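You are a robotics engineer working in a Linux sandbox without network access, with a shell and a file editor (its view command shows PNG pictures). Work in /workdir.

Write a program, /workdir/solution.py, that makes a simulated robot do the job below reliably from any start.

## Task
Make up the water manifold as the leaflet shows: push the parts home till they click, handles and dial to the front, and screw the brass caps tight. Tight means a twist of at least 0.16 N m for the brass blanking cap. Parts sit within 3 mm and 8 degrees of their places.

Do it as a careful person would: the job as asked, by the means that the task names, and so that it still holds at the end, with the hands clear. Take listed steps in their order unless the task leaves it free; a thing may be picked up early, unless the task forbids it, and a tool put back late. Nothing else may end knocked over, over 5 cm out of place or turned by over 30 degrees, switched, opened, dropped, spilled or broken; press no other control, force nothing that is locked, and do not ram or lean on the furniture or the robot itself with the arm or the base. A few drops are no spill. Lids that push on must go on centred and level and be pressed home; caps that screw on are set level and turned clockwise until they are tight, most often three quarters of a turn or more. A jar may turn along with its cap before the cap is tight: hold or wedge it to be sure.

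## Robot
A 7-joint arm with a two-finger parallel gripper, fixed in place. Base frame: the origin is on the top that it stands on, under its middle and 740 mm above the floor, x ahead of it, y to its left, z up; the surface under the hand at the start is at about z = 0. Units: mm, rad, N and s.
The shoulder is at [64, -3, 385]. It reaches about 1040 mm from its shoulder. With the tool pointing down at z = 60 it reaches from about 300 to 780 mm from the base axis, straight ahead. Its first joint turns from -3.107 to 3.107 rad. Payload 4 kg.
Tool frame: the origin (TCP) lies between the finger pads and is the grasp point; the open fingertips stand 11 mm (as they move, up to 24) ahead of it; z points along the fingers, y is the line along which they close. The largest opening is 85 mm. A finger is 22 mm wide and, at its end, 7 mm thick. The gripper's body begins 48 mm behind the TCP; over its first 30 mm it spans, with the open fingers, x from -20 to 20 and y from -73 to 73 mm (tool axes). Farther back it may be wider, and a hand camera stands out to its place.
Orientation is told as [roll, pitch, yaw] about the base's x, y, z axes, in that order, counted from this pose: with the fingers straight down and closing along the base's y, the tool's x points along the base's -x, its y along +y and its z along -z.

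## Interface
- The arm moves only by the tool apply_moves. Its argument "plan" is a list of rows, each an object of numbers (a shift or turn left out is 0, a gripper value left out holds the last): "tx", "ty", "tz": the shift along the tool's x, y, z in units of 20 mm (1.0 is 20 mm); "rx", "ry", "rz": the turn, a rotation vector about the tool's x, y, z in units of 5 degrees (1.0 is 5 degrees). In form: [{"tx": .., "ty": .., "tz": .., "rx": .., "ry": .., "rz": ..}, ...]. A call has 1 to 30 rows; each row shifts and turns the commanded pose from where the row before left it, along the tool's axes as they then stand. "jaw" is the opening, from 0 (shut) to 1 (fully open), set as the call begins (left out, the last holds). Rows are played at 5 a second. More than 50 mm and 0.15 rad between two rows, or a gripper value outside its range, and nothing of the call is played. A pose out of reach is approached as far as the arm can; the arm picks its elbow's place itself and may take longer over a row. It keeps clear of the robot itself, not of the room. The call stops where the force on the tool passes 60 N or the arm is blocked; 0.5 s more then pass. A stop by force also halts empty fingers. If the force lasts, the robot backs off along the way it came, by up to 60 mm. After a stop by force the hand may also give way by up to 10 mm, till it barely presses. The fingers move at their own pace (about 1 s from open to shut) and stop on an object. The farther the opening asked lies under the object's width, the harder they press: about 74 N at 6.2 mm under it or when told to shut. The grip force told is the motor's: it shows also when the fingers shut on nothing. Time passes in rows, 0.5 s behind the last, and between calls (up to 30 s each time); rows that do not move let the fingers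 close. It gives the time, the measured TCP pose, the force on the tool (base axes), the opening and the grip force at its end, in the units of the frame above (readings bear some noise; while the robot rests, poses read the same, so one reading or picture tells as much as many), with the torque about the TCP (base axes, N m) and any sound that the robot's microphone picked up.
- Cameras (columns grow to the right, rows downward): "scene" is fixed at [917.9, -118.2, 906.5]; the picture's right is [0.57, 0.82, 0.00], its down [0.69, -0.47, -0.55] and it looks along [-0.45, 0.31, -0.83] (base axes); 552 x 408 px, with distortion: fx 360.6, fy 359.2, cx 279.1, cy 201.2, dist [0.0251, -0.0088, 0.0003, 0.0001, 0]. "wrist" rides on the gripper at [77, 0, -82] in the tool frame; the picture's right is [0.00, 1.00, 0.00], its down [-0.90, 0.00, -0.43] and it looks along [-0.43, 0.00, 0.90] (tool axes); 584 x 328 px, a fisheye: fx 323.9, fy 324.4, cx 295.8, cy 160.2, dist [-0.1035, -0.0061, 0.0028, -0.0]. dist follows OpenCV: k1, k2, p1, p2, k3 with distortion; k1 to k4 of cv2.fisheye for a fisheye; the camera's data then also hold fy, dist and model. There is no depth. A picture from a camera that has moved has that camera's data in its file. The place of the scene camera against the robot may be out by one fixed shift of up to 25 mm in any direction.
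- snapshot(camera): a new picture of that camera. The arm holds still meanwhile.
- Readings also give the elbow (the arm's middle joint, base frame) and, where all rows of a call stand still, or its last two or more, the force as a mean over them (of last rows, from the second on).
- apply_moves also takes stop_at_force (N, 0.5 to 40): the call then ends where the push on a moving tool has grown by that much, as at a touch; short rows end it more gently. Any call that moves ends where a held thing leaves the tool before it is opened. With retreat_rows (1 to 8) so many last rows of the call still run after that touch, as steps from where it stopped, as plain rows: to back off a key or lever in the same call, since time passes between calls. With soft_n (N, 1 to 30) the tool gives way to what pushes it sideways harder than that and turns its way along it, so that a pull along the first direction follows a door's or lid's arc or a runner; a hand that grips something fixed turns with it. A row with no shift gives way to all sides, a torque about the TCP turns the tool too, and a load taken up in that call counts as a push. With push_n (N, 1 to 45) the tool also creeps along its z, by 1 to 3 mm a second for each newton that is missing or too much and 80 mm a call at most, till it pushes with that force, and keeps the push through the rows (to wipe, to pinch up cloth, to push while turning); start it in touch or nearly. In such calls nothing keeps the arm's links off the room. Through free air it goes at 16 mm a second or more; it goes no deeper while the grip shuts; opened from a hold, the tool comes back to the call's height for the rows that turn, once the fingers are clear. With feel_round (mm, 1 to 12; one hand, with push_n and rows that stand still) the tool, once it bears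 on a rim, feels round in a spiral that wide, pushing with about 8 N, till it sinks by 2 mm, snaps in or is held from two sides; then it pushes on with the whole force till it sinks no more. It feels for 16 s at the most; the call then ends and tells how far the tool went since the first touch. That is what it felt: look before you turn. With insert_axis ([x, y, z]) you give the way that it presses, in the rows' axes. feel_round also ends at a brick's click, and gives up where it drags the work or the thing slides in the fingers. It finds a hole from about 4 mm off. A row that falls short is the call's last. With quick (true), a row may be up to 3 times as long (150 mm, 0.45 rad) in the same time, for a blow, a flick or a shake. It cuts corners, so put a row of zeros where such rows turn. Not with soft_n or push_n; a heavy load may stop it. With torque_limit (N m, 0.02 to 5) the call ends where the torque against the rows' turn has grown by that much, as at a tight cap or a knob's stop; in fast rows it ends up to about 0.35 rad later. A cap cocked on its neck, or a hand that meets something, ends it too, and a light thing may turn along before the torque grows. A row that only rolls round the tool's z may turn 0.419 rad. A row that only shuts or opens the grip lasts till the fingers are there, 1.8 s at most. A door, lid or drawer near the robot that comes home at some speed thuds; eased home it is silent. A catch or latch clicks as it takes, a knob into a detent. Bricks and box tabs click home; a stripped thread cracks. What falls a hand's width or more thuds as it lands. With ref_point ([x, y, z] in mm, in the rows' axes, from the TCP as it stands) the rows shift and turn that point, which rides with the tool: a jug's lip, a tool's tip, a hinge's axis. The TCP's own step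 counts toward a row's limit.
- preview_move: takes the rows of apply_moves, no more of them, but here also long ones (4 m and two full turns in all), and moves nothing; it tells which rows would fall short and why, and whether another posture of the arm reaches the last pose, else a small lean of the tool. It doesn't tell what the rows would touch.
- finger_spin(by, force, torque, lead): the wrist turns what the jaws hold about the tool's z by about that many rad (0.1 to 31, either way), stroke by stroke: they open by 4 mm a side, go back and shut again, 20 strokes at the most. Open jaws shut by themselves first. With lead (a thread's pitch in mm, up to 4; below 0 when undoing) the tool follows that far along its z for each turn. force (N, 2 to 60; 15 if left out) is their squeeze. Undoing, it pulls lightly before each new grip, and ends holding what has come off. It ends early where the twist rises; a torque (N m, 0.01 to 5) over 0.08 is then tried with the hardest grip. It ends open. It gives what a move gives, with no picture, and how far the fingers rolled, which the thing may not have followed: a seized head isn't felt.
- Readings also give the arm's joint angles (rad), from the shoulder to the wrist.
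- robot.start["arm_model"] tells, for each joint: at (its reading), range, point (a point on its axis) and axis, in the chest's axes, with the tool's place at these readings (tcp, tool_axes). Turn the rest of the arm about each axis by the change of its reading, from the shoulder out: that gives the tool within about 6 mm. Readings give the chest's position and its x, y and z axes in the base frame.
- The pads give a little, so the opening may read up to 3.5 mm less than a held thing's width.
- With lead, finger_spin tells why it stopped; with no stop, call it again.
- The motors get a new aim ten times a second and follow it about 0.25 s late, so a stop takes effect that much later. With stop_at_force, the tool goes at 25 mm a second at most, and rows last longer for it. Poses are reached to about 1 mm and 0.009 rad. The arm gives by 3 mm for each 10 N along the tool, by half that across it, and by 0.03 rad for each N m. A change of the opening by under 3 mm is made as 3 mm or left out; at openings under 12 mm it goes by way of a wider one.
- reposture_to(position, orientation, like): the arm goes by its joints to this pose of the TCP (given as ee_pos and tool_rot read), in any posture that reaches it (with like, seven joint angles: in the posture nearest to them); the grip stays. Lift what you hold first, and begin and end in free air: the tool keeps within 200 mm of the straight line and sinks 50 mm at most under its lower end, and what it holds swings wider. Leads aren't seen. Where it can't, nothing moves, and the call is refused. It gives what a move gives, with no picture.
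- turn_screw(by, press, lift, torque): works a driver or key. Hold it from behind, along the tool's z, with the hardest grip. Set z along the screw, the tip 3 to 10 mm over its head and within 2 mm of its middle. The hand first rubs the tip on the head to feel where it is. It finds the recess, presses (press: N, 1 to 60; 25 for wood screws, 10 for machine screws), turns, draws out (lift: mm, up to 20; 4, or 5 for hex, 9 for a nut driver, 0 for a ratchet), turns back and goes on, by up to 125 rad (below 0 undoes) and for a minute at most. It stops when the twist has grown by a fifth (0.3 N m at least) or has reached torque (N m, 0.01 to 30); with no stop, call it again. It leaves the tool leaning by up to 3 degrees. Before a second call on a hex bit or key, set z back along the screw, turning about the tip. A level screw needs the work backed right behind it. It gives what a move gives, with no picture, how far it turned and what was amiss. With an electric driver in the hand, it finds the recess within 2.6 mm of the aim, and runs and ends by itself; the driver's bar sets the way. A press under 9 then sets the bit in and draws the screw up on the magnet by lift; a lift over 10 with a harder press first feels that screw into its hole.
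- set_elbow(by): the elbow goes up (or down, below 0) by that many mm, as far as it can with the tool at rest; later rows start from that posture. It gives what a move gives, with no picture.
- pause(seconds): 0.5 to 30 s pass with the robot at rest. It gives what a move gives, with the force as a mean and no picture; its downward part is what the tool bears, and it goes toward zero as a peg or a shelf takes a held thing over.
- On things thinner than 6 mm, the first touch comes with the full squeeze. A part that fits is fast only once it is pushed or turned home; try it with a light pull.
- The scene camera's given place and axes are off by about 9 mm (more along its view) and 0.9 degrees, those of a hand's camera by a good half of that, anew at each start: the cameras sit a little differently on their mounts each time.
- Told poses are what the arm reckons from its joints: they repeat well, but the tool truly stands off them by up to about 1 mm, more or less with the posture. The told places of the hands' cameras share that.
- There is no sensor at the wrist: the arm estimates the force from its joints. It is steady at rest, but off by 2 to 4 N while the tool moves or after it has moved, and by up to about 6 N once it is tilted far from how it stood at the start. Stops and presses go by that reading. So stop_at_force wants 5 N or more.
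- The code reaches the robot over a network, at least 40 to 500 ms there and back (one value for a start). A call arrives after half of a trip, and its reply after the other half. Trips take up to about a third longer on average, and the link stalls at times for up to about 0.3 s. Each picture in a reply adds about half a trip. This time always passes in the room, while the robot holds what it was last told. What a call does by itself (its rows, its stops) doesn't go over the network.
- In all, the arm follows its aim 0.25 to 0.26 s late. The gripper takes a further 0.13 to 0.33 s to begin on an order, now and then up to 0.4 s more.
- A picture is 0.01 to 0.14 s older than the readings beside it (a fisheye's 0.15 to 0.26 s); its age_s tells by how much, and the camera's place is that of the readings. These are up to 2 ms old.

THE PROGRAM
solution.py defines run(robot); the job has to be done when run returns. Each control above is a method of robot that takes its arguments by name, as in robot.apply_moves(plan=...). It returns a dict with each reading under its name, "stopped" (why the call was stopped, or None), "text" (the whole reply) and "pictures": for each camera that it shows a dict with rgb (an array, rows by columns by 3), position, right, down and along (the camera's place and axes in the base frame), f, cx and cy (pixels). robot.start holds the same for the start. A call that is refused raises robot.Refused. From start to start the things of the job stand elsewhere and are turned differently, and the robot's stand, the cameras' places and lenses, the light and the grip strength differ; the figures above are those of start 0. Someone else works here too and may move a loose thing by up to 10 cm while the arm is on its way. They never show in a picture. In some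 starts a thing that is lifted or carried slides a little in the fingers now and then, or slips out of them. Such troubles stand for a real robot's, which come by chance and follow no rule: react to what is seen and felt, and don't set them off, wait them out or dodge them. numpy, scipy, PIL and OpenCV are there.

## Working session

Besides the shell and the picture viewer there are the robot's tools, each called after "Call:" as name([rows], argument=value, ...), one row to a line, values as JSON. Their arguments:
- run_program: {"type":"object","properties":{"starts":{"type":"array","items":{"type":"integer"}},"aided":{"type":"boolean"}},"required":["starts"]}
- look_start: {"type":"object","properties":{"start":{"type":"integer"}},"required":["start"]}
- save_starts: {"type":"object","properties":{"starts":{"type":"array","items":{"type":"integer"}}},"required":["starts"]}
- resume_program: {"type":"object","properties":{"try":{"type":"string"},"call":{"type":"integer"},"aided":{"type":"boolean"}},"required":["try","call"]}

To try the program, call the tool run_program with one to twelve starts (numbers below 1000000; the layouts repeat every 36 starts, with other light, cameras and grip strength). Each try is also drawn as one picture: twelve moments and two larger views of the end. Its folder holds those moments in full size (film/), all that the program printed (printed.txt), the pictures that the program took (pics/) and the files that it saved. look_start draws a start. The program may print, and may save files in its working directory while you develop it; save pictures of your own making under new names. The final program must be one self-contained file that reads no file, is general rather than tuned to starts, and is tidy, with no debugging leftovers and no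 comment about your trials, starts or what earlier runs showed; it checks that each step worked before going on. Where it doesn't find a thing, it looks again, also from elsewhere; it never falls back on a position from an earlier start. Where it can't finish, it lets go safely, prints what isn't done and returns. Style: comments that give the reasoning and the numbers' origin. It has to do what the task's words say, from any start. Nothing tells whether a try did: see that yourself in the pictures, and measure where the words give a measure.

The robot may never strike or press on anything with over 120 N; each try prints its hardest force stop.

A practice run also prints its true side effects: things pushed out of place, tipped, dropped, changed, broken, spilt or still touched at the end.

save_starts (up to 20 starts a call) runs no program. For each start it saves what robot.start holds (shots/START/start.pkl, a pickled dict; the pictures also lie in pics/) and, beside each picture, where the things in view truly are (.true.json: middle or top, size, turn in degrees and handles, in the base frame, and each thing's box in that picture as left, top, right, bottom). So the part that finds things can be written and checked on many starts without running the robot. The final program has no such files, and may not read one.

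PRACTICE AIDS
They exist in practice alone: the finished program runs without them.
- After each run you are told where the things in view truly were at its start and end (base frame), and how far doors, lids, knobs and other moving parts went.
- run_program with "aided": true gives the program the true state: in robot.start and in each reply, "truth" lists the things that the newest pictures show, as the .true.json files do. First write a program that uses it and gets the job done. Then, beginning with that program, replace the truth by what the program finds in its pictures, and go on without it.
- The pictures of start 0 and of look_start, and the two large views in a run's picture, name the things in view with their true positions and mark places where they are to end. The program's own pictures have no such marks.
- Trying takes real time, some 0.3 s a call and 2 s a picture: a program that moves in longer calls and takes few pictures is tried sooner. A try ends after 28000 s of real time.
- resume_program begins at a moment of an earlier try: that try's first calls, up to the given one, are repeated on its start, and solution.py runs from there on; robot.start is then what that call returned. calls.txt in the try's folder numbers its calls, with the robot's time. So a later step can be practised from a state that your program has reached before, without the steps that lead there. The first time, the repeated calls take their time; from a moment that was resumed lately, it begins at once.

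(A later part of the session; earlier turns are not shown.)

```bash
cd /workdir && cat src/s1_model.py src/s2_arm.py
```

```text
"""Makes up the water manifold: pipes, valves, coupler, caps and gauge, in the leaflet's order.

Everything is found in the wrist camera's pictures, by matching small solid models of the
things.  The same models keep the hand clear of the things and say where a part may be held.
Lengths are in mm, forces in N, angles in rad; a pose is a 4 x 4 matrix in the base frame.
"""
import functools
import itertools

import cv2
import numpy as np
from scipy.optimize import least_squares
from scipy.spatial.transform import Rotation

X, Y, Z = np.eye(3)
DEG = np.pi / 180


class Trouble(Exception):
    """A step did not go as planned.  It may be tried again after a new look."""


class NoWay(Trouble):
    """The arm has no free way to a pose; nothing has moved."""


# ---------------------------------------------------------------------------- poses

def unit(v):
    return v / np.linalg.norm(v, axis=-1, keepdims=True)


def wrap(angle):
    return (angle + np.pi) % (2 * np.pi) - np.pi


def shift(v):
    pose = np.eye(4)
    pose[:3, 3] = v
    return pose


def turn(rotation_vector):
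    pose = np.eye(4)
    pose[:3, :3] = cv2.Rodrigues(np.array(rotation_vector, float))[0]
    return pose


def frame(origin, z, x):
    """The pose with this z axis whose x axis lies as near to x as it can."""
    z = unit(np.array(z, float))
    x = unit(x - z * (z @ x))
    pose = shift(origin)
    pose[:3, :3] = np.c_[x, np.cross(z, x), z]
    return pose


def on_bench(x, y, yaw):
    return shift([x, y, 0]) @ turn(Z * yaw)


def yaw_of(pose):
    return np.arctan2(pose[1, 0], pose[0, 0])


def carry(pose, points):
    """Points (n x 3) given in the frame of a pose, or of a stack of poses, in the frame outside."""
    return points @ np.swapaxes(pose[..., :3, :3], -1, -2) + pose[..., None, :3, 3]


def difference(a, b):
    """Shift and rotation vector from pose a to pose b, in the axes of a."""
    step = np.linalg.inv(a) @ b
    return step[:3, 3], Rotation.from_matrix(step[:3, :3]).as_rotvec()


def straight(a, b, step, angle=0.13):
    """Poses on the straight way from a to b (a left out), at most step and angle apart."""
    move, spin = difference(a, b)
    n = int(max(1, np.ceil(np.linalg.norm(move) / step), np.ceil(np.linalg.norm(spin) / angle)))
    return [a @ shift(move * i / n) @ turn(spin * i / n) for i in range(1, n + 1)]


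def spaced(low, high, step):
    return np.linspace(low, high, int(np.ceil((high - low) / step)) + 1)


def lattice(*axes):
    return np.stack(np.meshgrid(*axes, indexing="ij"), -1).reshape(-1, len(axes))


# ---------------------------------------------------------------------------- solids

class Solid:
    """A box, or a cylinder about its z axis, with its half sizes and its colour class.

    Of a "plain" solid only the outline is matched in pictures, and of one without a colour nothing.
    """

    def __init__(self, pose, half, colour=None, is_round=False):
        self.pose, self.half = pose, np.array(half, float)
        self.colour, self.is_round = colour, is_round

    def distance(self, points):
        """Signed distance of points from the surface, negative inside."""
        p = np.abs((points - self.pose[:3, 3]) @ self.pose[:3, :3])
        if self.is_round:
            over = [np.hypot(p[..., 0], p[..., 1]) - self.half[0], p[..., 2] - self.half[2]]
        else:
            over = [p[..., i] - self.half[i] for i in range(3)]
        return np.sqrt(sum(np.maximum(o, 0) ** 2 for o in over)) + np.minimum(np.maximum.reduce(over), 0)

    def entry(self, eye, rays, grow=0):
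        """How far along each ray from the eye the solid begins; inf where the ray misses it."""
        eye, rays = (eye - self.pose[:3, 3]) @ self.pose[:3, :3], rays @ self.pose[:3, :3] + 1e-9
        half = self.half + grow
        one, other = (-half - eye) / rays, (half - eye) / rays
        near, far = np.minimum(one, other).max(-1), np.maximum(one, other).min(-1)
        if self.is_round:
            flat = rays[:, 0] ** 2 + rays[:, 1] ** 2
            middle = -(rays[:, :2] @ eye[:2]) / flat
            chord = np.sqrt(np.maximum(middle ** 2 + (half[0] ** 2 - eye[:2] @ eye[:2]) / flat, 0))
            near, far = np.maximum(near, middle - chord), np.minimum(far, middle + chord)
        return np.where((near < far) & (near > 0), near, np.inf)

    def skin(self, step):
        """Points on the surface, about step apart."""
        x, y, z = (spaced(-h, h, step) for h in self.half)
        if self.is_round:
            around = spaced(0, 2 * np.pi, min(step / self.half[0], 0.8))[1:]
            r, a, h = lattice(spaced(0, self.half[0], step), around, z).T
            points = np.c_[r * np.cos(a), r * np.sin(a), h]
        else:
            points = lattice(x, y, z)
        points = carry(self.pose, np.unique(points.round(3), axis=0))
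        return points[self.distance(points) > -0.01]

    def outline(self, eye, step):
        """Points on the edges that may show from the eye, and the edges' directions there."""
        lines = []
        if self.is_round:
            r, h = self.half[0], self.half[2]
            around = spaced(0, 2 * np.pi, min(step / r, 0.4))[1:]
            ring = np.c_[np.cos(around), np.sin(around), 0 * around]
            lines += [(r * ring + Z * end, np.cross(Z, ring)) for end in (-h, h)]
            eye = (eye - self.pose[:3, 3]) @ self.pose[:3, :3]
            if np.hypot(*eye[:2]) > r:
                for side in (-1, 1):
                    a = np.arctan2(eye[1], eye[0]) + side * np.arccos(r / np.hypot(*eye[:2]))
                    lines.append((lattice([r * np.cos(a)], [r * np.sin(a)], spaced(-h, h, step)), Z))
        else:
            for along in range(3):
                axes = [spaced(-h, h, step) if i == along else (-h, h) for i, h in enumerate(self.half)]
                lines.append((lattice(*axes), np.eye(3)[along]))
        points = np.concatenate([p for p, _ in lines])
        tangents = np.concatenate([np.broadcast_to(t, p.shape) for p, t in lines])
        return carry(self.pose, points), tangents @ self.pose[:3, :3].T


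def box(low, high, colour=None):
    low, high = np.array(low, float), np.array(high, float)
    return Solid(shift((low + high) / 2), (high - low) / 2, colour)


def rod(start, end, radius, colour=None, axis=Z, at=(0, 0, 0)):
    """A cylinder that runs from start to end along a main axis through the point at."""
    pose = frame(np.array(at) + axis * (start + end) / 2, axis, np.roll(axis, 1))
    return Solid(pose, (radius, radius, (end - start) / 2), colour, True)


class Thing:
    """Solids that move together.  The pose is None while it is not known.

    A thing of the kind "room" is only space that the hand keeps out of; it hides nothing.
    """

    def __init__(self, name, solids, pose=None, kind="fixture"):
        self.name, self.solids, self.pose, self.kind = name, solids, pose, kind
        corners = np.concatenate([carry(s.pose, lattice(*zip(-s.half, s.half))) for s in solids])
        self.bounds = box(corners.min(0), corners.max(0))

    def distance(self, points):
        """Signed distance of points that are given in the thing's own frame."""
        return np.minimum.reduce([s.distance(points) for s in self.solids])

    def gap(self, points, limit):
        """Distance of base frame points from the thing, told up to limit."""
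        local = (points - self.pose[:3, 3]) @ self.pose[:3, :3]
        near = (np.abs(local - self.bounds.pose[:3, 3]) < self.bounds.half + limit).all(-1)
        gaps = np.full(near.shape, float(limit))
        if near.any():
            gaps[near] = np.minimum(self.distance(local[near]), limit)
        return gaps

    def entry(self, eye, rays, grow=0):
        """How far along each ray from the eye, both in the base frame, the thing begins."""
        eye, rays = (eye - self.pose[:3, 3]) @ self.pose[:3, :3], rays @ self.pose[:3, :3]
        depth = np.full(len(rays), np.inf)
        inside = self.bounds.distance(eye) < 2 * grow + 1
        near = np.isfinite(self.bounds.entry(eye, rays, grow)) | inside
        if near.any():
            depth[near] = np.minimum.reduce([s.entry(eye, rays[near], grow) for s in self.solids])
        return depth

    @property
    def middle(self):
        return (self.pose @ self.bounds.pose)[:3, 3]


def gaps(things, points, limit):
    return np.minimum.reduce([np.full(points.shape[:-1], float(limit))] + [t.gap(points, limit) for t in things])


def in_sight(points, eye, things, slack=1):
    """Which of the points no thing hides from the eye."""
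    rays, free = unit(points - eye), np.ones(len(points), bool)
    for thing in things:
        if thing.kind != "room":
            free &= thing.entry(eye, rays) > np.linalg.norm(points - eye, axis=1) - slack
    return free


# ---------------------------------------------------------------------------- the kit
# All sizes are the things' own, measured in close pictures.  A part's frame has its origin in
# the middle of the end that goes on first, z along its axis and x towards its handle or dial.

def standing(height=0):
    return shift(Z * height)


def upside_down(length):
    return shift(Z * length) @ turn(X * np.pi)


def lying(length, height, roll=0):
    """The part's axis lies along x at this height; at roll 0 its front looks along y."""
    return frame([-length / 2, 0, height], X, np.array([0, np.cos(roll), np.sin(roll)]))


class Part(Thing):
    """A loose part.  rests names the ways in which it can rest on the bench.

    pinches tell where it can be held across while it lies, the best place first, as (place along
    the axis, width there, how far the middle of that width lies to the front).  top_hold is (width,
    how far the fingertips reach down from the upper end).
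    """

    def __init__(self, kind, name, solids, length, rests, pinches, top_hold):
        super().__init__(name, solids, kind=kind)
        self.length, self.rests = length, rests
        self.pinches, self.top_hold = pinches, top_hold
        self.has_front = kind in ("valve", "gauge")
        self.reversible = kind in ("pipe", "coupler")
        self.handy = ("lying", "rolled over", "standing") if kind == "cap" else ("lying", "rolled over")
        self.skin = np.concatenate([s.skin(7) for s in solids])
        self.place = None           # where it belongs: its port's x and the height of its foot
        self.seat = None            # its pose there, with its front to the front
        self.base = None            # for a cap, the valve that it goes on
        self.seated = False         # it has been put there, if only loosely
        self.turned = 0             # for a cap, how far it has been screwed on


def pipe(name, length):
    # Its ends show a dark bore in a glinting rim.
    solids = [rod(0, 0.1, 7.5, "plain"), rod(0.1, length - 0.1, 7.5, "copper"), rod(length - 0.1, length, 7.5, "plain")]
    pinches = [(length - 20, 15, 0), (length / 2, 15, 0), (length - 2, 15, 0)]
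    return Part("pipe", name, solids, length, {"lying": lying(length, 7.5)}, pinches, (15, 24))


def valve(colour):
    # Its flat brass end mirrors the lamps, so that may show in any colour.
    solids = [rod(0.8, 3.3, 10.5, "dark"), rod(3.3, 19, 13.5, "white"), rod(19, 48, 12.7, "white"),
              rod(48, 53.5, 13, colour), rod(53.5, 57.5, 14, "white"), rod(57.5, 67.9, 12.2, "brass"),
              rod(67.9, 68, 12.2, "plain"), rod(12, 18.5, 7.3, colour, X, (0, 0, 40.5)),
              box((18.5, -15.3, 35), (26, 15.3, 46), colour)]
    # It rolls until one end of its lever meets the bench.
    rests = {"lying": lying(68, 13.8, 3 * DEG), "rolled over": lying(68, 13.8, 177 * DEG),
             "standing": standing(), "upside down": upside_down(68)}
    return Part("valve", colour + " valve", solids, 68, rests, [(40.5, 41, 6.5), (18, 27, 0), (5, 27, 0), (62, 28, 0)], (24, 9.5))


def coupler():
    solids = [rod(0, 2.5, 11, "dark"), rod(2.5, 19, 13.5, "white"), rod(19, 37, 12.5, "white"),
              rod(37, 53.5, 13.5, "white"), rod(53.5, 56, 11, "dark")]
    rests = {"lying": lying(56, 13.5), "standing": standing()}
    return Part("coupler", "coupler", solids, 56, rests, [(28, 26, 0), (42, 27, 0), (53, 27, 0)], (27, 20))


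def cap():
    rests = {"standing": standing(), "upside down": upside_down(18), "lying": lying(18, 16)}
    # Its ribbed side is chamfered down to a flat top.
    solids = [rod(0, 16, 15.5, "polished"), rod(16, 18, 13.7, "polished")]
    return Part("cap", "cap", solids, 18, rests, [(11, 32, 0)], (32, 12.5))


def gauge():
    solids = [rod(0, 36, 7.5, "brass"), rod(36, 47, 9, "brass"), rod(-12, 11.5, 25, "dark", X, (0, 0, 71)),
              rod(11.5, 12, 22, "dial", X, (0, 0, 71))]
    rests = {"lying": lying(96, 12, -90 * DEG), "standing": standing()}
    return Part("gauge", "gauge", solids, 96, rests, [(71, 50, 0), (23, 15, 0), (12, 15, 0), (3, 15, 0)], (24, 36))


# The manifold's frame has its origin on the bench under the middle of the board; x runs from
# the blue inlet to the far end, and y away from the labels, so that -y is the front.
BOARD = (170, 55, 12)       # half its length, half its width, its thickness
PORTS = (-99, -33, 33, 99)
PORT_FLOOR, PORT_MOUTH = 49, 72
SOCKET_DEPTH = 26           # of the valves and the coupler
CAP_SET, CAP_TRAVEL = 5, 7  # a cap set on a valve overlaps its thread by 5, and screws down 7 more
PITCH = 2


def port(x):
    return [rod(31, PORT_MOUTH - 2.5, 13.5, "white", at=(x, 0, 0)),
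            rod(PORT_MOUTH - 2.5, PORT_MOUTH, 11, "dark", at=(x, 0, 0)),
            rod(PORT_MOUTH - 0.1, PORT_MOUTH, 8, "dark", at=(x, 0, 0))]


def manifold():
    runs = [(-195, -180, 12, "blue"), (-180, -155, 11, "copper"), (-152, -125, 18, "white"),
            (-125, 120, 15, "white"), (120, 150, 18, "white"), (150, 168, 12, "white"),
            (-73, -59, 17.5, "dark"), (59, 73, 17.5, "dark")]
    solids = [rod(*run, X, (0, 0, 31)) for run in runs] + [s for x in PORTS for s in port(x)]
    return Thing("manifold", solids + [box((-BOARD[0], -BOARD[1], 0), BOARD, "plain")])


# The pipes' rack is screwed down beside the board; a pipe's foot stands 6 above the bench in it.
RACK_HOLES = [(-291.5 + 48 * i, 85, 6) for i in range(-2, 3)]
BENCH = ((-590, -310, 0), (560, 400, 0))        # the bench's top without a rim of 25


def rack():
    return Thing("rack", [box((-411.5, 62, 0), (-171.5, 108, 28))])


def leaflet():
    """An A3 card that leans back by 30 degrees on two gussets; the origin lies under its middle."""
    foot, ridge = np.array([0, -96, 0]), np.array([0, 57, 265])
    card = Solid(frame((foot + ridge) / 2, ridge - foot, X), (210, 1, 153), "white")
    steps = [box((-208, -94 + 0.577 * (z + 30), z), (208, 96 - 0.147 * z, z + 30)) for z in range(0, 240, 30)]
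    return Thing("leaflet", [card] + steps)


def stand():
    """The robot's own pedestal, plate, first link and pole."""
    solids = [rod(0, 72, 102, at=(10, 0, 0)), box((-105, -127, 72), (118, 220, 98)),
              rod(98, 440, 55, at=(60, 0, 0)), rod(98, 112, 47, at=(-58, 175, 0)),
< truncated lines 348-424 >
...@ local)
    return np.array([bearing, np.hypot(*wrist[:2]), wrist[2], lean[0], lean[1], spin])


def from_polar(bearing, reach, height, lean_x, lean_y, spin):
    return (shift(SHOULDER) @ turn(Z * bearing) @ shift([reach, 0, height]) @ turn([lean_x, lean_y, 0])
            @ DOWN @ turn(Z * spin) @ shift(Z * WRIST))


def strain(pose):
    """How awkward a pose is for the arm with its elbow up: 0 is easy, inf is out of reach."""
    bearing, reach, height, _, _, spin = to_polar(pose)
    span = np.hypot(reach, height)
    # The elbow's range leaves the wrist 243 to 735 from the shoulder; beyond 1.75 rad to the
    # left the upper arm comes near the pole.
    if not 246 < span < 722 or reach < 150 or not -2.4 < bearing < 1.75:
        return np.inf
    slope = np.arctan2(height, reach) - np.arccos((FOREARM ** 2 + span ** 2 - UPPER_ARM ** 2) / (2 * FOREARM * span))
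    forearm = np.array([np.cos(slope) * np.cos(bearing), np.cos(slope) * np.sin(bearing), np.sin(slope)])
    bend = np.arccos(np.clip(forearm @ pose[:3, 2], -1, 1))
    if bend > 1.95:
        return np.inf
    return (max(0, 290 - span) / 35 + max(0, 265 - span) / 4 + max(0, span - 680) / 40 + max(0, bend - 1.6) * 3
            + max(0, 0.35 - bend) * 3 + max(0, abs(spin) - 2) * 1.5 + max(0, bearing - 1.4) * 3)


class Joints:
    """The arm's kinematics, from the model that the robot gives at the start."""

    def __init__(self, start):
        model = start["arm_model"]
        chest = shift(start["chest position"])
        chest[:3, :3] = np.array(start["chest axes"]).T
        self.zero = np.array(model["at"])
        # The joints keep a little short of their ends; the elbow's last bit is needed close to the robot.
        self.range = np.array(model["range"]) + np.outer([0.06, 0.06, 0.06, 0.005, 0.06, 0.06, 0.06], [1, -1])
        self.points = carry(chest, np.array(model["point"]))
        self.axes = unit(np.array(model["axis"]) @ chest[:3, :3].T)
        axes = np.array(model["tool_axes"])
        self.tool = chest @ frame(model["tcp"], axes[2], axes[0])

    def forward(self, angles):
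        """The tool's pose, and a point on each joint's axis with the axes' directions."""
        moved, points, axes = np.eye(4), [], []
        for point, axis, angle in zip(self.points, self.axes, angles - self.zero):
            points.append(moved[:3, :3] @ point + moved[:3, 3])
            axes.append(moved[:3, :3] @ axis)
            step = turn(axis * angle)
            step[:3, 3] = point - step[:3, :3] @ point
            moved = moved @ step
        return moved @ self.tool, np.array(points), np.array(axes)

    def track(self, angles, path):
        """The joint angles at the end of a path, or None where the arm cannot follow it.

        Like the arm's controller this takes the least joint motion.
        """
        for goal in path:
            for _ in range(8):
                pose, points, axes = self.forward(angles)
                spin = cv2.Rodrigues(goal[:3, :3] @ pose[:3, :3].T)[0][:, 0]
                error = np.r_[(goal[:3, 3] - pose[:3, 3]) / 300, spin]
                if np.linalg.norm(error) < 0.004:
                    break
                jacobian = np.c_[np.cross(axes, pose[:3, 3] - points) / 300, axes].T
                step = jacobian.T @ np.linalg.solve(jacobian @ jacobian.T + 5e-4 * np.eye(6), error)
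                angles = np.clip(angles + step, *self.range.T)
            else:
                return None
        return angles

    def postures(self, pose, near):
        """Joint angles for a tool pose, the easiest first.  They differ in the elbow's swing and the wrist's flip."""
        wrist = pose[:3, 3] - WRIST * pose[:3, 2] - SHOULDER
        cosine = (wrist @ wrist - UPPER_ARM ** 2 - FOREARM ** 2) / (2 * UPPER_ARM * FOREARM)
        options = []
        for swing in np.arange(-3, 4) * 0.35:
            angles = np.array([0, 0, swing, np.arccos(np.clip(cosine, -1, 1)), 0, 0, 0])
            x, y, z = self.forward(angles)[1][5] - SHOULDER
            ahead = np.sqrt(max(wrist[:2] @ wrist[:2] - y * y, 0))
            angles[0] = np.arctan2(wrist[1], wrist[0]) - np.arctan2(y, ahead)
            angles[1] = np.arctan2(ahead, wrist[2]) - np.arctan2(x, z)
            # The wrist's three joints turn about the tool's -z, -y and -z.
            rest = self.forward(angles)[0][:3, :3].T @ pose[:3, :3]
            hand = np.array([np.arctan2(rest[1, 2], rest[0, 2]), np.arccos(np.clip(rest[2, 2], -1, 1)),
                             np.arctan2(rest[2, 1], -rest[2, 0])])
            for wrist_angles in (-hand, wrap(hand * [-1, 1, -1] + [np.pi, 0, np.pi])):
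                posture = np.r_[angles[:4], wrist_angles]
                # Short moves from there want room to the joints' ends and to the pole, and a bent wrist.
                cramped = np.maximum(0, np.abs(posture[4:]) - (1.5, 1.7, 2.3)).sum() + max(0, posture[0] - 1.2)
                cost = abs(swing) + 3 * cramped + 3 * max(0, 0.35 - hand[1]) + 0.1 * np.abs(posture - near).max()
                options.append((cost, posture))
        for _, posture in sorted(options, key=lambda option: option[0])[:9]:
            exact = self.track(np.clip(posture, *self.range.T), [pose])
            if exact is not None:
                yield exact


def link_points(points):
    """Points along the upper arm and the forearm, which are about 50 mm in radius."""
    return np.r_[np.linspace(points[2], points[3], 6), np.linspace(points[3], points[5], 9)]


class Arm:
    """Moves the tool clear of the known things, and keeps count of the commanded pose."""

    def __init__(self, robot, obstacles):
        self.robot, self.obstacles = robot, obstacles
        self.joints = Joints(robot.start)
        self.reading = robot.start
        self.pose = tool_pose(self.reading)
        self.opening = OPEN
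        self.load = None            # points of a held part, in the tool frame
        self.sounds = ""            # the names of all that was heard, one after the other

    @property
    def measured(self):
        return tool_pose(self.reading)

    @property
    def angles(self):
        return np.array(self.reading["joint angles"])

    @property
    def force(self):
        return np.array(self.reading["ft_force"])

    @property
    def width(self):
        return self.reading["gripper_width"]

    def call(self, control, **arguments):
        try:
            self.reading = getattr(self.robot, control)(**arguments)
        except self.robot.Refused as refusal:
            raise Trouble(f"{control} was refused: {refusal}")
        self.sounds += str(self.reading.get("heard") or "")
        return self.reading["stopped"]

    def play(self, path, **options):
        """Plays up to 30 poses as rows.  Returns why the call stopped early, or None."""
        rows = []
        for a, b in zip([self.pose] + path, path):
            move, spin = difference(a, b)
            values = np.r_[move / 20, spin / (5 * DEG)]
            rows.append(dict(zip(("tx", "ty", "tz", "rx", "ry", "rz"), values.tolist())))
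        stopped = self.call("apply_moves", plan=rows, **options)
        self.pose = path[-1]
        if not stopped and "out of reach" in self.reading["text"]:
            stopped = "out of reach"
        if stopped:
            self.pose = self.measured
        return stopped

    def move(self, goal, step=30):
        """A short straight move that is expected to meet nothing."""
        self.follow(straight(self.pose, goal, step))

    def feel(self, goal, force, step=5):
        """A slow straight move that ends at a touch.  Tells whether there was one."""
        path = straight(self.pose, goal, step)
        for first in range(0, len(path), 30):
            stopped = self.play(path[first:first + 30], stop_at_force=force)
            if stopped and "as much as was asked" not in stopped:
                raise Trouble(stopped)
            if stopped:
                return True
        return False

    def aim(self, goal):
        """What to command to get to a goal farther on: the joints' friction holds the tool off by up to 2 mm."""
        return shift((self.pose - self.measured)[:3, 3].clip(-2, 2)) @ goal

    def swing(self, goal, posture):
        """Takes the tool to a pose by turning each joint evenly to its angle in the posture."""
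        orientation = Rotation.from_matrix(goal[:3, :3] @ UPRIGHT).as_euler("xyz")
        try:
            stopped = self.call("reposture_to", position=goal[:3, 3].tolist(), orientation=orientation.tolist(),
                                like=posture.tolist())
        except Trouble as t:
            print("swing refused", self.angles.round(2).tolist(), posture.round(2).tolist(), t)
            # The robot wants more room to itself for this than for rows, which can go the same way.
            way = [self.pose] + [self.joints.forward(q)[0] for q in np.linspace(self.angles, posture, 9)[1:-1]] + [goal]
            return self.follow([pose for a, b in zip(way, way[1:]) for pose in straight(a, b, 30)])
        self.pose = self.measured if stopped else goal
        if stopped:
            raise Trouble(stopped)

    def roll(self, goal):
        """Turns the tool about its own axis by the last joint alone, so that the others do not shake it."""
        self.swing(goal, self.angles - np.eye(7)[6] * difference(self.measured, goal)[1][2])

    def grip(self, opening):
        if abs(opening - self.opening) > 0.5:
            self.opening = opening
            self.play([self.pose], jaw=min(opening / OPEN, 1))

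    def follow(self, path):
        """Plays a path that is expected to meet nothing."""
        for first in range(0, len(path), 30):
            stopped = self.play(path[first:first + 30])
            if stopped:
                raise Trouble(stopped)
        move, spin = difference(self.pose, self.measured)
        if np.linalg.norm(move) > 6 or np.linalg.norm(spin) > 0.05:
            self.pose = self.measured
            raise Trouble("the tool fell short of its pose")

    def clearance(self, poses, opening, load=None, ignore=(), limit=30):
        """For each tool pose the least gap between the things and the hand with its load."""
        points = hand_points(opening) if load is None else np.r_[hand_points(opening), load]
        things = [t for t in self.obstacles() if t not in ignore]
        return gaps(things, carry(np.array(poses), points), limit).min(-1)

    @staticmethod
    def hop(poses, points, things, margin=20):
        """Lifts a row of poses into the lowest arch on which the points pass over the things, or gives None."""
        points = carry(np.array(poses), points)
        lifts = np.maximum(0, margin - points[..., 2].min(-1))
        for _ in range(24):
            raised = points + lifts[:, None, None] * Z
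            blocked = gaps(things, raised, margin).min(-1) < margin
            if not blocked.any():
                return [shift(Z * lift) @ pose for lift, pose in zip(lifts, poses)]
            # The neighbours of a blocked pose rise too, since the hand sweeps what lies between.
            lifts += 18 * (np.convolve(blocked, [1, 1, 1])[1:-1] > 0)
            lifts = np.minimum(np.maximum.accumulate(lifts), np.maximum.accumulate(lifts[::-1])[::-1])
        return None

    def can_swing(self, angles, posture, points, things):
        """Whether the hand's points and the arm's links stay clear on the even way between two postures."""
        count = int(np.abs(posture - angles) @ (24, 24, 12, 18, 8, 10, 4)) + 2       # the hand then steps by some 30 mm
        tools, places, _ = map(np.array, zip(*map(self.joints.forward, np.linspace(angles, posture, count))))
        way = tools[:, :3, 3]
        # The robot allows such a move to stray by 200 mm from the straight line, and to sag by 50.
        if (np.linalg.norm(way - np.linspace(way[0], way[-1], count), axis=1).max() > 170
                or way[:, 2].min() < way[[0, -1], 2].min() - 35):
            return False
        links = gaps([t for t in things if t.name != "stand"], np.array([link_points(p) for p in places]), 70).min(-1)
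        points = carry(tools[1:], points)
        # An arm that stands too near to something may still move away from it.
        return links.min() >= links[0] and points[..., 2].min() > 13 and gaps(things, points, 13).min() >= 13

    def swings(self, angles, arch, points, things):
        """Poses with their postures that lead to the arch's end: at once if that is free, else by way of its middle."""
        postures = list(itertools.islice(self.joints.postures(arch[-1], angles), 5))
        for posture in postures[:2] if len(arch) > 1 else postures:
            if self.can_swing(angles, posture, points, things):
                return [(arch[-1], posture)]
        if len(arch) == 1 or not postures:
            raise NoWay("something stands in the arm's way" if postures else "the way is out of reach")
        first = self.swings(angles, arch[:len(arch) // 2], points, things)
        return first + self.swings(first[-1][1], arch[len(arch) // 2:], points, things)

    def plan(self, start, angles, goal, opening, load=None, ignore=()):
        """A free way up, round the robot's axis and down: its top at the start, its swings, its last posture.

        The long part goes by the joints, since rows would let the elbow sag and the wrist flip over.
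        """
        points = hand_points(opening) if load is None else np.r_[hand_points(opening), load]
        things = [t for t in self.obstacles() if t not in ignore]
        a, b = to_polar(start), to_polar(goal)
        change = np.abs(b - a)
        length = change[0] * max(a[1], b[1]) + np.hypot(*change[1:3]) + 150 * np.hypot(*change[3:5])
        count = int(max(length / 42, (np.linalg.norm(change[3:]) + change[0]) / 0.16)) + 2
        arch = self.hop([from_polar(*p) for p in np.linspace(a, b, count)], points, things)
        if arch is None:
            raise NoWay("something stands in the hand's way")
        angles = self.joints.track(angles, straight(start, arch[0], 40))
        if angles is not None:
            swings = self.swings(angles, arch[1:], points, things)
            angles = self.joints.track(swings[-1][1], straight(arch[-1], goal, 40))
        if angles is None:
            raise NoWay("the way is out of reach")
        return arch[0], swings, angles

    def go(self, goal, opening=None):
        """Travels to a pose over whatever stands between.  An empty hand takes the opening on the way."""
        width = self.width if opening is None else max(opening, self.width)
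        top, swings, _ = self.plan(self.pose, self.angles, goal, width, self.load)
        if top[2, 3] > self.pose[2, 3] + 1:
            self.move(top)
        if opening is not None:
            self.grip(opening)
        for pose, posture in swings:
            self.swing(pose, posture)
        if goal[2, 3] < self.pose[2, 3] - 1:
            self.move(goal)
```

```bash
cd /workdir && sed -n 340,360p src/s1_model.py; sed -n 1,70p src/s2_arm.py
```

```text
    steps = [box((-208, -94 + 0.577 * (z + 30), z), (208, 96 - 0.147 * z, z + 30)) for z in range(0, 240, 30)]
    return Thing("leaflet", [card] + steps)


def stand():
    """The robot's own pedestal, plate, first link and pole."""
    solids = [rod(0, 72, 102, at=(10, 0, 0)), box((-105, -127, 72), (118, 220, 98)),
              rod(98, 440, 55, at=(60, 0, 0)), rod(98, 112, 47, at=(-58, 175, 0)),
              rod(98, 1400, 32, at=(-58, 175, 0))]
    return Thing("stand", solids, np.eye(4))


def walls():
    """The wall behind the bench and the shutters at its far end, in the manifold's frame."""
    solids = [box((-1500, 445, -100), (1500, 900, 1800)), box((595, -1500, -100), (1100, 900, 1800))]
    return Thing("walls", solids, kind="room")


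def floor_space(height):
    """All room up to a height, for the time in which a thing that may be so high has not been found."""
    return Thing("floor space", [box((-1500, -1500, -100), (1500, 1500, height))], np.eye(4), "room")


# ---------------------------------------------------------------------------- the arm

OPEN = 85
SHOULDER = np.array([60., 0, 385])      # where the first two joints' axes cross
UPPER_ARM, FOREARM = 421, 314
WRIST = 309                             # from the TCP back to the wrist's middle joint
DOWN = np.diag([1., -1, -1, 1])         # fingers down, camera outwards: the last joint's middle
UPRIGHT = np.diag([-1., 1, -1])         # the tool's axes where its told orientation is zero
SPRING = 0.38                           # mm that the arm gives for each N of downward push


def fingertip(width):
    """How far the fingertips stand ahead of the TCP: the fingers swing on 57 mm links."""
    return 24.3 - 57.15 * (1 - np.cos(np.arcsin((width / 2 - 5.5) / 57.15)))


def hand_body():
    """Palm, body, camera and the arm's last links, in the tool frame."""
    return Thing("hand", [box((-20, -45, -88), (20, 45, -47)), rod(-140, -80, 38), rod(-355, -140, 45),
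                          box((-52, -25, -116), (0, 25, -80)), box((30, -15, -111), (96, 15, -79)),
                          box((0, -48, -161), (78, 48, -136))], np.eye(4))


BODY_POINTS = np.concatenate([s.skin(14 if s.half[2] < 50 else 25) for s in hand_body().solids])
BODY_POINTS = BODY_POINTS[hand_body().distance(BODY_POINTS) > -0.1]


@functools.lru_cache(maxsize=64)
def hand_points(width):
    """Points on the hand's surface at this opening, in the tool frame."""
    tip, half = fingertip(width), width / 2
    knots = [-90, -68, tip - 44, tip - 30, tip - 17, tip]
    knuckle = 60 + 0.14 * width
    points = []
    for z in spaced(-90, tip, 6):
        outer = np.interp(z, knots, [knuckle, knuckle, half + 29, half + 15, half + 9, half + 7])
        inner = np.interp(z, knots, [30, 30, half + 3, half, half, half])
        side = np.interp(z, knots, [20, 20, 19, 12, 11, 11])
        section = np.r_[lattice([-side, side], spaced(inner, outer - 8, 10), [z]),
                        lattice([-min(side, 14), 0, min(side, 14)], [outer], [z])]
        points += [section, section * [1, -1, 1]]
    return np.concatenate(points + [BODY_POINTS])


def tool_pose(reading):
    pose = shift(reading["ee_pos"])
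    pose[:3, :3] = Rotation.from_euler("xyz", reading["tool_rot"]).as_matrix() @ UPRIGHT
    return pose


def lean_of(tool):
    return np.arccos(np.clip(-tool[2, 2], -1, 1))


def to_polar(pose):
    """A tool pose as the arm feels it: bearing, reach and height of the wrist, lean (2), spin."""
    wrist = pose[:3, 3] - WRIST * pose[:3, 2] - SHOULDER
    bearing = np.arctan2(wrist[1], wrist[0])
    local = turn(-Z * bearing) @ pose
    lean = np.cross(-Z, local[:3, 2])
    lean *= np.arccos(np.clip(-local[2, 2], -1, 1)) / max(np.linalg.norm(lean), 1e-9)
    spin = yaw_of(DOWN @ turn(-lean) @ local)
    return np.array([bearing, np.hypot(*wrist[:2]), wrist[2], lean[0], lean[1], spin])


def from_polar(bearing, reach, height, lean_x, lean_y, spin):
    return (shift(SHOULDER) @ turn(Z * bearing) @ shift([reach, 0, height]) @ turn([lean_x, lean_y, 0])
            @ DOWN @ turn(Z * spin) @ shift(Z * WRIST))
```

```bash
cd /workdir && cat src/s3_vis.py
```

```text
# ---------------------------------------------------------------------------- pictures

# How each colour looks beside the bench's wood, which takes out exposure and colour cast.  A row
# is a share, then mean and spread of three log ratios: brightness, red to green, blue to green.
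# The figures are the clusters that the things' pixels form in light, in shade and in glare.
COLOURS = {
    "bench": [(0.60, 0.0, 0.12, 0.0, 0.018, 0.0, 0.026), (0.20, -0.3, 0.3, 0.02, 0.022, -0.02, 0.035),
              (0.17, 0.13, 0.12, -0.04, 0.022, 0.06, 0.032), (0.02, -1.0, 0.5, 0.0, 0.05, 0.0, 0.07)],
    "white": [(0.8, 0.42, 0.18, -0.17, 0.03, 0.24, 0.036), (0.2, -0.1, 0.28, -0.11, 0.05, 0.16, 0.06)],
    "dial": [(1.0, 0.2, 0.3, -0.17, 0.03, 0.24, 0.04)],
    "dark": [(0.8, -0.55, 0.42, -0.17, 0.032, 0.25, 0.038), (0.2, -1.4, 0.35, -0.05, 0.07, 0.08, 0.1)],
    "brass": [(0.5, -0.4, 0.4, 0.03, 0.055, -0.41, 0.09), (0.45, -0.9, 0.35, 0.17, 0.07, -0.68, 0.17),
              (0.05, 0.4, 0.15, -0.08, 0.06, -0.4, 0.12)],
    "polished": [(0.45, -0.4, 0.4, 0.03, 0.055, -0.41, 0.09), (0.35, -0.9, 0.35, 0.17, 0.07, -0.68, 0.17),
                 (0.2, 0.55, 0.13, -0.15, 0.06, -0.08, 0.22)],
    "copper": [(0.45, -0.8, 0.25, 0.53, 0.07, -0.52, 0.13), (0.4, -0.65, 0.35, 0.35, 0.1, -0.27, 0.12),
               (0.15, -2.1, 0.4, 0.66, 0.22, 0.0, 0.25)],
    "blue": [(0.6, -0.35, 0.3, -0.6, 0.12, 0.78, 0.09), (0.4, -0.3, 0.45, -0.36, 0.1, 0.6, 0.11)],
    "red": [(0.5, -0.85, 0.35, 0.9, 0.16, 0.07, 0.1), (0.5, -0.2, 0.3, 0.47, 0.22, 0.19, 0.06)],
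    "green": [(0.65, -0.75, 0.35, -0.76, 0.15, -0.29, 0.1), (0.35, -0.2, 0.3, -0.5, 0.14, -0.05, 0.11)],
}
ANY_COLOUR = 0.06       # density of a colour that is none of these
# A colour only has to be likelier than the bench, since white in shade may look like dark in glare.
# But the gauge's dial has to be told from its back.
RIVALS = {"bench": [], "dial": ["bench", "dark"]}


def log_colours(rgb):
    """Brightness and the two colour ratios; 8 counts are added to calm the noise in the dark."""
    logs = np.log(rgb.astype(np.float32) + 8)
    return np.stack([logs.mean(-1), logs[..., 0] - logs[..., 1], logs[..., 2] - logs[..., 1]], -1)


def colour_evidence(rgb, wood):
    """For each colour an image that runs from -1 (surely not) to 1 (surely so)."""
    logs = log_colours(cv2.GaussianBlur(rgb.astype(np.float32), (0, 0), 0.6))
    # The exposure changes from picture to picture, so the wood's brightness is read from each.
    is_wood = np.abs(logs[..., 1:] - wood).max(-1) < 0.06
    level = np.median(logs[is_wood, 0]) if is_wood.mean() > 0.05 else np.log(150)
    grain = (1.2 * np.exp(-logs[..., :1])) ** 2
    logs -= np.r_[level, wood].astype(np.float32)
    density = {}
    for colour, rows in COLOURS.items():
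        density[colour] = 0
        for share, *figures in rows:
            variance = np.float32(figures[1::2]) ** 2 + grain
            exponent = ((logs - np.float32(figures[0::2])) ** 2 / variance).sum(-1)
            density[colour] += share * np.exp(-exponent / 2) / np.sqrt((2 * np.pi) ** 3 * variance.prod(-1))
    evidence = {}
    for colour, own in density.items():
        other = ANY_COLOUR + sum(density[rival] for rival in RIVALS.get(colour, ["bench"]))
        evidence[colour] = ((own - other) / (own + other)).astype(np.float32)
    return evidence


def edge_tensor(rgb):
    """Products of the colour gradients (xx, xy, yy) over the local brightness."""
    image = cv2.GaussianBlur(rgb.astype(np.float32), (0, 0), 0.7)
    light = cv2.GaussianBlur(image.mean(-1), (0, 0), 5)[..., None] + 25
    # Shadows and highlights change the brightness alone, so a change of hue counts for more.
    image = 2.5 * image - 1.9 * image.mean(-1, keepdims=True)
    gx, gy = (cv2.Scharr(image, -1, *order) / (32 * light) for order in ((1, 0), (0, 1)))
    return np.dstack([(gx * gx).sum(-1), (gx * gy).sum(-1), (gy * gy).sum(-1)])


def told_pose(picture):
    """The camera's pose as the robot tells it: x to the right, y down, z along the view."""
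    return frame(picture["position"], picture["along"], np.array(picture["right"], float))


class View:
    """A picture of the wrist camera.  The camera's mount is shared, so a calibration reaches all views."""

    def __init__(self, picture, camera, width):
        self.camera, self.told = camera, told_pose(picture)
        self.rgb = np.asarray(picture["rgb"])
        self.usable = camera.image_circle.copy()
        hand = hand_points(width)
        for side in (1, -1):
            finger = carry(np.linalg.inv(camera.in_tool @ camera.mount), hand[(hand[:, 2] > -60) & (side * hand[:, 1] > 0)])
            hull = cv2.convexHull(camera.pixels(finger).round().astype(np.int32))
            cv2.fillConvexPoly(self.usable, hull, 0)
            cv2.polylines(self.usable, [hull], True, 0, 21)

    def evidence(self):
        return {colour: image * self.usable for colour, image in colour_evidence(self.rgb, self.camera.wood).items()}

    def edges(self):
        return edge_tensor(self.rgb) * self.usable[..., None]

    @property
    def pose(self):
        return self.told @ self.camera.mount

    @property
    def eye(self):
        return self.pose[:3, 3]

    def project(self, points):
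        return self.camera.pixels(carry(np.linalg.inv(self.pose), points))

    def sample(self, image, points):
        """The image's values where the points show, and 0 outside of the picture."""
        pixels = self.project(points).astype(np.float32)
        table = np.resize(pixels, (pixels.size // 2048 + 1, 1024, 2))       # remap wants short rows
        values = cv2.remap(image, table, None, cv2.INTER_LINEAR).reshape(-1, *image.shape[2:])
        return values[:pixels.size // 2].reshape(pixels.shape[:-1] + image.shape[2:])

    def uncovered(self, thing, grow):
        """A mask of the pixels on which the thing does not show."""
        rays = self.camera.rays[::2, ::2] @ self.pose[:3, :3].T
        free = np.isinf(thing.entry(self.eye, rays.reshape(-1, 3), grow))
        return cv2.resize(np.float32(free).reshape(rays.shape[:2]), self.usable.shape[::-1])

    def shows(self, points, hiders, rim=0):
        """Which points lie in the usable part of the picture, rim pixels from its edge, and are not hidden."""
        usable = cv2.erode(self.usable, np.ones((2 * rim + 1,) * 2, np.uint8), borderValue=0)
        return (self.sample(usable, points) > 0.9) & in_sight(points, self.eye, hiders)


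class Camera:
    """The wrist camera.  mount is its true pose relative to the told one, wood the bench's hue."""

    def __init__(self, arm):
        picture = arm.reading["pictures"]["wrist"]
        self.arm, self.mount, self.wood = arm, np.eye(4), None
        self.in_tool = np.linalg.inv(arm.measured) @ told_pose(picture)
        self.focus, self.centre = np.array([picture["f"], picture["fy"]]), np.array([picture["cx"], picture["cy"]])
        self.bend = np.r_[np.array(picture["dist"])[::-1], 1]
        offsets = (np.dstack(np.indices(np.shape(picture["rgb"])[:2])[::-1]) - self.centre + 1e-6) / self.focus
        radius, angles = np.linalg.norm(offsets, axis=-1), np.linspace(0, 1.35, 300)
        angle = np.interp(radius, angles * np.polyval(self.bend, angles ** 2), angles)
        self.rays = np.dstack([unit(offsets) * np.sin(angle)[..., None], np.cos(angle)])
        # The lens lights the picture up to 0.88 focal lengths from its middle.
        self.image_circle = (radius < 0.86).astype(np.float32)
        self.image_circle[[0, -1]] = 0

    def pixels(self, points):
        """Pixels of points in the camera's frame, by OpenCV's fisheye model."""
        off_axis = np.hypot(points[..., 0], points[..., 1]) + 1e-9
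        angle = np.minimum(np.arctan2(off_axis, points[..., 2]), 1.35)
        return points[..., :2] * (angle * np.polyval(self.bend, angle ** 2) / off_axis)[..., None] * self.focus + self.centre

    def shoot(self):
        # A picture is up to 0.26 s old, so the arm has to have stood still for that long.
        self.arm.call("pause", seconds=0.5)
        return View(self.arm.robot.snapshot(camera="wrist")["pictures"]["wrist"], self, self.arm.width)

    def learn_wood(self, views):
        """Of all that shows in pictures from above, the wood is the only large thing that is warm in hue."""
        logs = np.concatenate([log_colours(view.rgb[view.usable > 0]) for view in views])
        hues = logs[logs[:, 0] > np.median(logs[:, 0]) - 0.2, 1:]
        warmth = hues[:, 0] - hues[:, 1]
        self.wood = np.median(hues[warmth > np.percentile(warmth, 70)], axis=0)
        for reach in (0.12, 0.08, 0.08):
            self.wood = np.median(hues[np.abs(hues - self.wood).max(-1) < reach], axis=0)

    def viewpoints(self, target, distance, sight, spin):
        """Tool poses that aim the camera at the target, the nearest to the wished sight and spin first."""
        to_tool, options = np.linalg.inv(self.in_tool), []
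        around = frame(target, sight, X + 0.01 * Y)
        for off, side in [(0, 0)] + list(itertools.product((15, 30, 45), range(0, 360, 45))):
            for roll in range(0, 360, 20):
                pose = around @ turn(Z * side * DEG) @ turn(X * off * DEG) @ turn(Z * (roll - side) * DEG)
                tool = pose @ shift(-Z * distance) @ to_tool
                cost = strain(tool) + 3 * off * DEG + 2 * max(0, lean_of(tool) - 30 * DEG)
                if cost < np.inf:
                    options.append((cost + 0.8 * abs(to_polar(tool)[5] - spin), tool))
        for _, tool in sorted(options, key=lambda option: option[0]):
            if (self.arm.clearance([tool], OPEN)[0] >= 20 and carry(tool, hand_points(OPEN))[:, 2].min() > 20
                    and in_sight(target[None], (tool @ self.in_tool)[:3, 3], self.arm.obstacles(), slack=50)[0]):
                yield tool

    def look(self, target, distance, sight=-Z, spin=None):
        """Takes a picture of the target from about this distance."""
        if spin is None:
            spin = np.clip(to_polar(self.arm.pose)[5], -1.5, 1.5)
        for tool in itertools.islice(self.viewpoints(np.array(target, float), distance, sight, spin), 0, 36, 3):
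            try:
                self.arm.go(tool, OPEN)
            except NoWay:
                continue
            return self.shoot()
        raise NoWay("no place from which to look")


# ---------------------------------------------------------------------------- matching models

def cast(thing, eye, step):
    """Points on the thing as an eye in its frame sees it, by colour; "bench" is a halo round it."""
    across = frame(thing.bounds.pose[:3, 3], thing.bounds.pose[:3, 3] - eye, X + 0.1 * Y + 0.01 * Z)
    corners = carry(np.linalg.inv(across) @ thing.bounds.pose, lattice(*zip(-thing.bounds.half, thing.bounds.half)))
    distance = np.linalg.norm(across[:3, 3] - eye)
    reach = np.abs(corners[:, :2] * distance / np.maximum(distance + corners[:, 2:], distance / 3)).max(0) + 12
    rays = unit(carry(across, lattice(*(np.arange(step / 2 - r, r, step) for r in reach), [0])) - eye)
    depths = np.array([solid.entry(eye, rays) for solid in thing.solids])
    depth, colours = depths.min(0), np.array([solid.colour or "" for solid in thing.solids])[depths.argmin(0)]
    inner, outer = (np.min([s.entry(eye, rays, grow) for s in thing.solids if s.colour in COLOURS], axis=0)
                    for grow in (3, 9))
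    halo = np.isinf(inner) & np.isfinite(outer)
    faces = {"bench": eye + rays[halo] * (outer[halo, None] + 9)}
    for colour in sorted(set(colours[np.isfinite(depth)]) & set(COLOURS)):
        hit = np.isfinite(depth) & (colours == colour)
        faces[colour] = eye + rays[hit] * depth[hit, None]
    return faces


class Sketch:
    """How a thing would show in a view: coloured points on its faces and points on its outline."""

    def __init__(self, thing, view, others):
        self.view, pose = view, thing.pose
        eye = carry(np.linalg.inv(pose), view.eye[None])[0]
        pixel = np.linalg.norm(thing.middle - view.eye) / view.camera.focus[0]
        step = max(pixel, np.sqrt(np.prod(np.sort(thing.bounds.half)[1:]) / 250))

        faces = cast(thing, eye, step)
        whole = sum(len(points) for colour, points in faces.items() if colour != "bench")
        self.faces = {colour: points[view.shows(carry(pose, points), others)] for colour, points in faces.items()}
        self.halo = self.faces.pop("bench")
        self.count = sum(map(len, self.faces.values()))
        self.share = self.count / max(whole, 1)
        self.area = self.count * (step / pixel) ** 2            # in pixels
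        points, tangents = map(np.concatenate, zip(*(s.outline(eye, 1.5 * step) for s in thing.solids if s.colour)))
        seen = view.shows(carry(pose, points), others + [thing]) & (thing.distance(points) > -0.1)
        self.outline = points[seen]
        along = view.project(carry(pose, self.outline + tangents[seen])) - view.project(carry(pose, self.outline))
        self.length = np.linalg.norm(along, axis=1) + 1e-9
        ny, nx = along.T / self.length * [[-1], [1]]
        self.across = np.c_[nx * nx, 2 * nx * ny, ny * ny]

    def colour_match(self, poses):
        """From -1 to 1: how well the picture's colours bear out the thing at each of the poses."""
        view = self.view
        total = sum(view.sample(view.evidence[c], carry(poses, p)).sum(-1) for c, p in self.faces.items())
        return total / max(self.count, 1)

    def verdict(self, pose):
        """The colour match, held down where one of the thing's main colours is lacking."""
        each = [self.view.sample(self.view.evidence[c], carry(pose, p)).mean()
                for c, p in self.faces.items() if len(p) > self.count / 8]
        return min(self.colour_match(pose), min(each) + 0.8)

    def halo_match(self, poses):
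        return self.view.sample(self.view.evidence["bench"], carry(poses, self.halo)).sum(-1) / max(len(self.halo), 1)

    def edge_match(self, poses):
        """From 0 to about 1: how well the picture's edges follow the outline."""
        tensor = self.view.sample(self.view.edges, carry(poses, self.outline))
        across = np.maximum((tensor * self.across).sum(-1), 0)
        strength = np.log1p(across / (0.002 + tensor[..., 0] + tensor[..., 2] - across).clip(0.002)) / 3
        return strength @ self.length / max(self.length.sum(), 1e-9)

    def match(self, poses):
        return self.colour_match(poses) + 0.3 * self.halo_match(poses) + self.edge_match(poses)


def refine(thing, views, others, reach, finest=0.15):
    """Moves the thing to where it matches the views best, within reach (x, y, z, yaw), coarse to fine.

    Returns the colour match and the edge match there; a view counts by the area that it shows.
    """
    step = np.array(reach, float) / 2
    for level in itertools.count():
        if level in (0, 2):
            sketches = [s for s in (Sketch(thing, view, others) for view in views) if s.count > 8 and s.share > 0.25]
            if not sketches:
                return -1, 0
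            weights = np.array([s.area for s in sketches]) / sum(s.area for s in sketches)
        offsets = lattice(*(np.arange(-2, 3) * s if s else [0] for s in step))
        turns = {a: shift(thing.middle) @ turn(Z * a) @ shift(-thing.middle) @ thing.pose for a in set(offsets[:, 3])}
        poses = np.array([turns[a] for a in offsets[:, 3]])
        poses[:, :3, 3] += offsets[:, :3]
        scores = weights @ [s.match(poses) for s in sketches]
        thing.pose = poses[np.argmax(scores - 1e-6 * np.abs(offsets).sum(1))]
        if step[:3].max() <= finest:
            return weights @ [(s.verdict(thing.pose), s.edge_match(thing.pose)) for s in sketches]
        step /= 2


class Chart:
    """Maps that pool several views, leaving out where known things show.

    They cover a level rectangle, given by two corners in the frame of a pose, with cells step apart.
    """

    def __init__(self, views, known, pose, corners, step):
        self.views, self.pose, self.step = views, pose, step
        self.axes = [np.arange(corners[0][i], corners[1][i], step) for i in (0, 1)]
        self.masks, self.tables = [view.usable for view in views], {}
        for thing in known:
            self.cover(thing)

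    def cover(self, thing):
        self.masks = [mask * view.uncovered(thing, 4) for mask, view in zip(self.masks, self.views)]

    def covers(self, point):
        local = carry(np.linalg.inv(self.pose), point[None])[0]
        return all(axis[0] < local[i] < axis[-1] for i, axis in enumerate(self.axes))

    def evidence(self, colour, height):
        """The map of a colour's evidence at a height; near and steep views count the most."""
        if height not in self.tables:
            grid = carry(self.pose, lattice(*self.axes, [height])).reshape(len(self.axes[0]), -1, 3)
            self.tables[height] = [(view.project(grid).astype(np.float32),
                                    np.float32(400 * view.eye[2] / np.linalg.norm(grid - view.eye, axis=-1) ** 2) ** 2)
                                   for view in self.views]
        total, weight = 0, 0.02
        for view, mask, (pixels, trust) in zip(self.views, self.masks, self.tables[height]):
            total += trust * cv2.remap(view.evidence[colour] * mask, pixels, None, cv2.INTER_LINEAR)
            weight += trust * cv2.remap(mask, pixels, None, cv2.INTER_LINEAR)
        return total / weight

    def search(self, thing, rest):
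        """Scores and poses of the three best matches of the thing in this way of resting."""
        faces = cast(thing, carry(np.linalg.inv(rest), 3000 * Z[None])[0], self.step / 2)
        # A colour counts by the root of its area, so that a small handle tells the valves apart.
        inside = sum(np.sqrt(len(points)) for colour, points in faces.items() if colour != "bench")
        # The thing is cut into level layers of one colour; each is slid over the map for its height.
        layers = []
        for colour, points in faces.items():
            points = carry(rest, points)
            levels = points[:, 2] // 40
            for level in set(levels):
                layer = points[levels == level]
                weight = 0.7 / len(points) if colour == "bench" else 1 / (inside * np.sqrt(len(points)))
                layers.append((weight * self.evidence(colour, round(layer[:, 2].mean() / 5) * 5), layer))
        reach = int(max(np.linalg.norm(layer[:, :2], axis=1).max() for _, layer in layers) / self.step) + 1
        cells = (np.arange(-reach, reach + 2) - 0.5) * self.step
        yaws, scores = spaced(0, 2 * np.pi, 2 / reach)[1:], []
        for yaw in yaws:
            kernels = [np.histogram2d(*carry(turn(Z * yaw), layer)[:, :2].T, cells)[0] for _, layer in layers]
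            scores.append(sum(cv2.filter2D(image, -1, kernel, borderType=cv2.BORDER_CONSTANT)
                              for (image, _), kernel in zip(layers, kernels)))
        best, found = np.max(scores, axis=0), []
        for _ in range(3):
            i, j = np.unravel_index(best.argmax(), best.shape)
            yaw = yaws[np.argmax([image[i, j] for image in scores])]
            found.append((best[i, j], self.pose @ on_bench(self.axes[0][i], self.axes[1][j], yaw) @ rest))
            cv2.circle(best, (int(j), int(i)), reach // 2, -9, -1)
        return found


def calibrate(camera, board, close, far):
    """Finds the camera's mount and the manifold's pose from where the ports' mouths show in the views.

    Close views that differ by the tool's spin tell the mount's side shift, the ports' known
    spacing tells its depth, and the far views its tilt.  Returns the misfit in pixels.
    """
    mouths = np.array([(x, 0, PORT_MOUTH) for x in PORTS], float)
    for views, reach in ((close, (24, 24, 24, 0.06)), (close + far, (4, 4, 0, 0.02))):
        sightings = []
        for view in views:
            seen = Thing("manifold", board.solids, board.pose)
            refine(seen, [view], [], reach, finest=1)
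            for mouth in mouths:
                one = Thing("port", port(mouth[0]), seen.pose)
                _, edge = refine(one, [view], [], (2, 2, 0, 0), finest=0.1)
                if edge > 0.3 and view.shows(carry(one.pose, mouth[None]), [], rim=15)[0]:
                    sightings.append((view, mouth, view.project(carry(one.pose, mouth[None]))[0]))

        def misfits(values):
            camera.mount = shift(values[:3]) @ turn(values[3:6] / 1000)
            board.pose = on_bench(values[6], values[7], values[8] / 1000)
            errors = [view.project(carry(board.pose, mouth[None]))[0] - pixel for view, mouth, pixel in sightings]
            # The mount is off by some 6 mm and 8 mrad; that weak prior steadies the solution.
            return np.r_[np.ravel(errors), values[:6] / (20, 20, 30, 15, 15, 15)]

        if len(sightings) < 8:
            return np.inf
        guess = np.r_[np.zeros(6), board.pose[:2, 3], 1000 * yaw_of(board.pose)]
        errors = misfits(least_squares(misfits, guess, loss="soft_l1", f_scale=0.7).x)[:-6]
    return np.sqrt(np.mean(errors ** 2))
```

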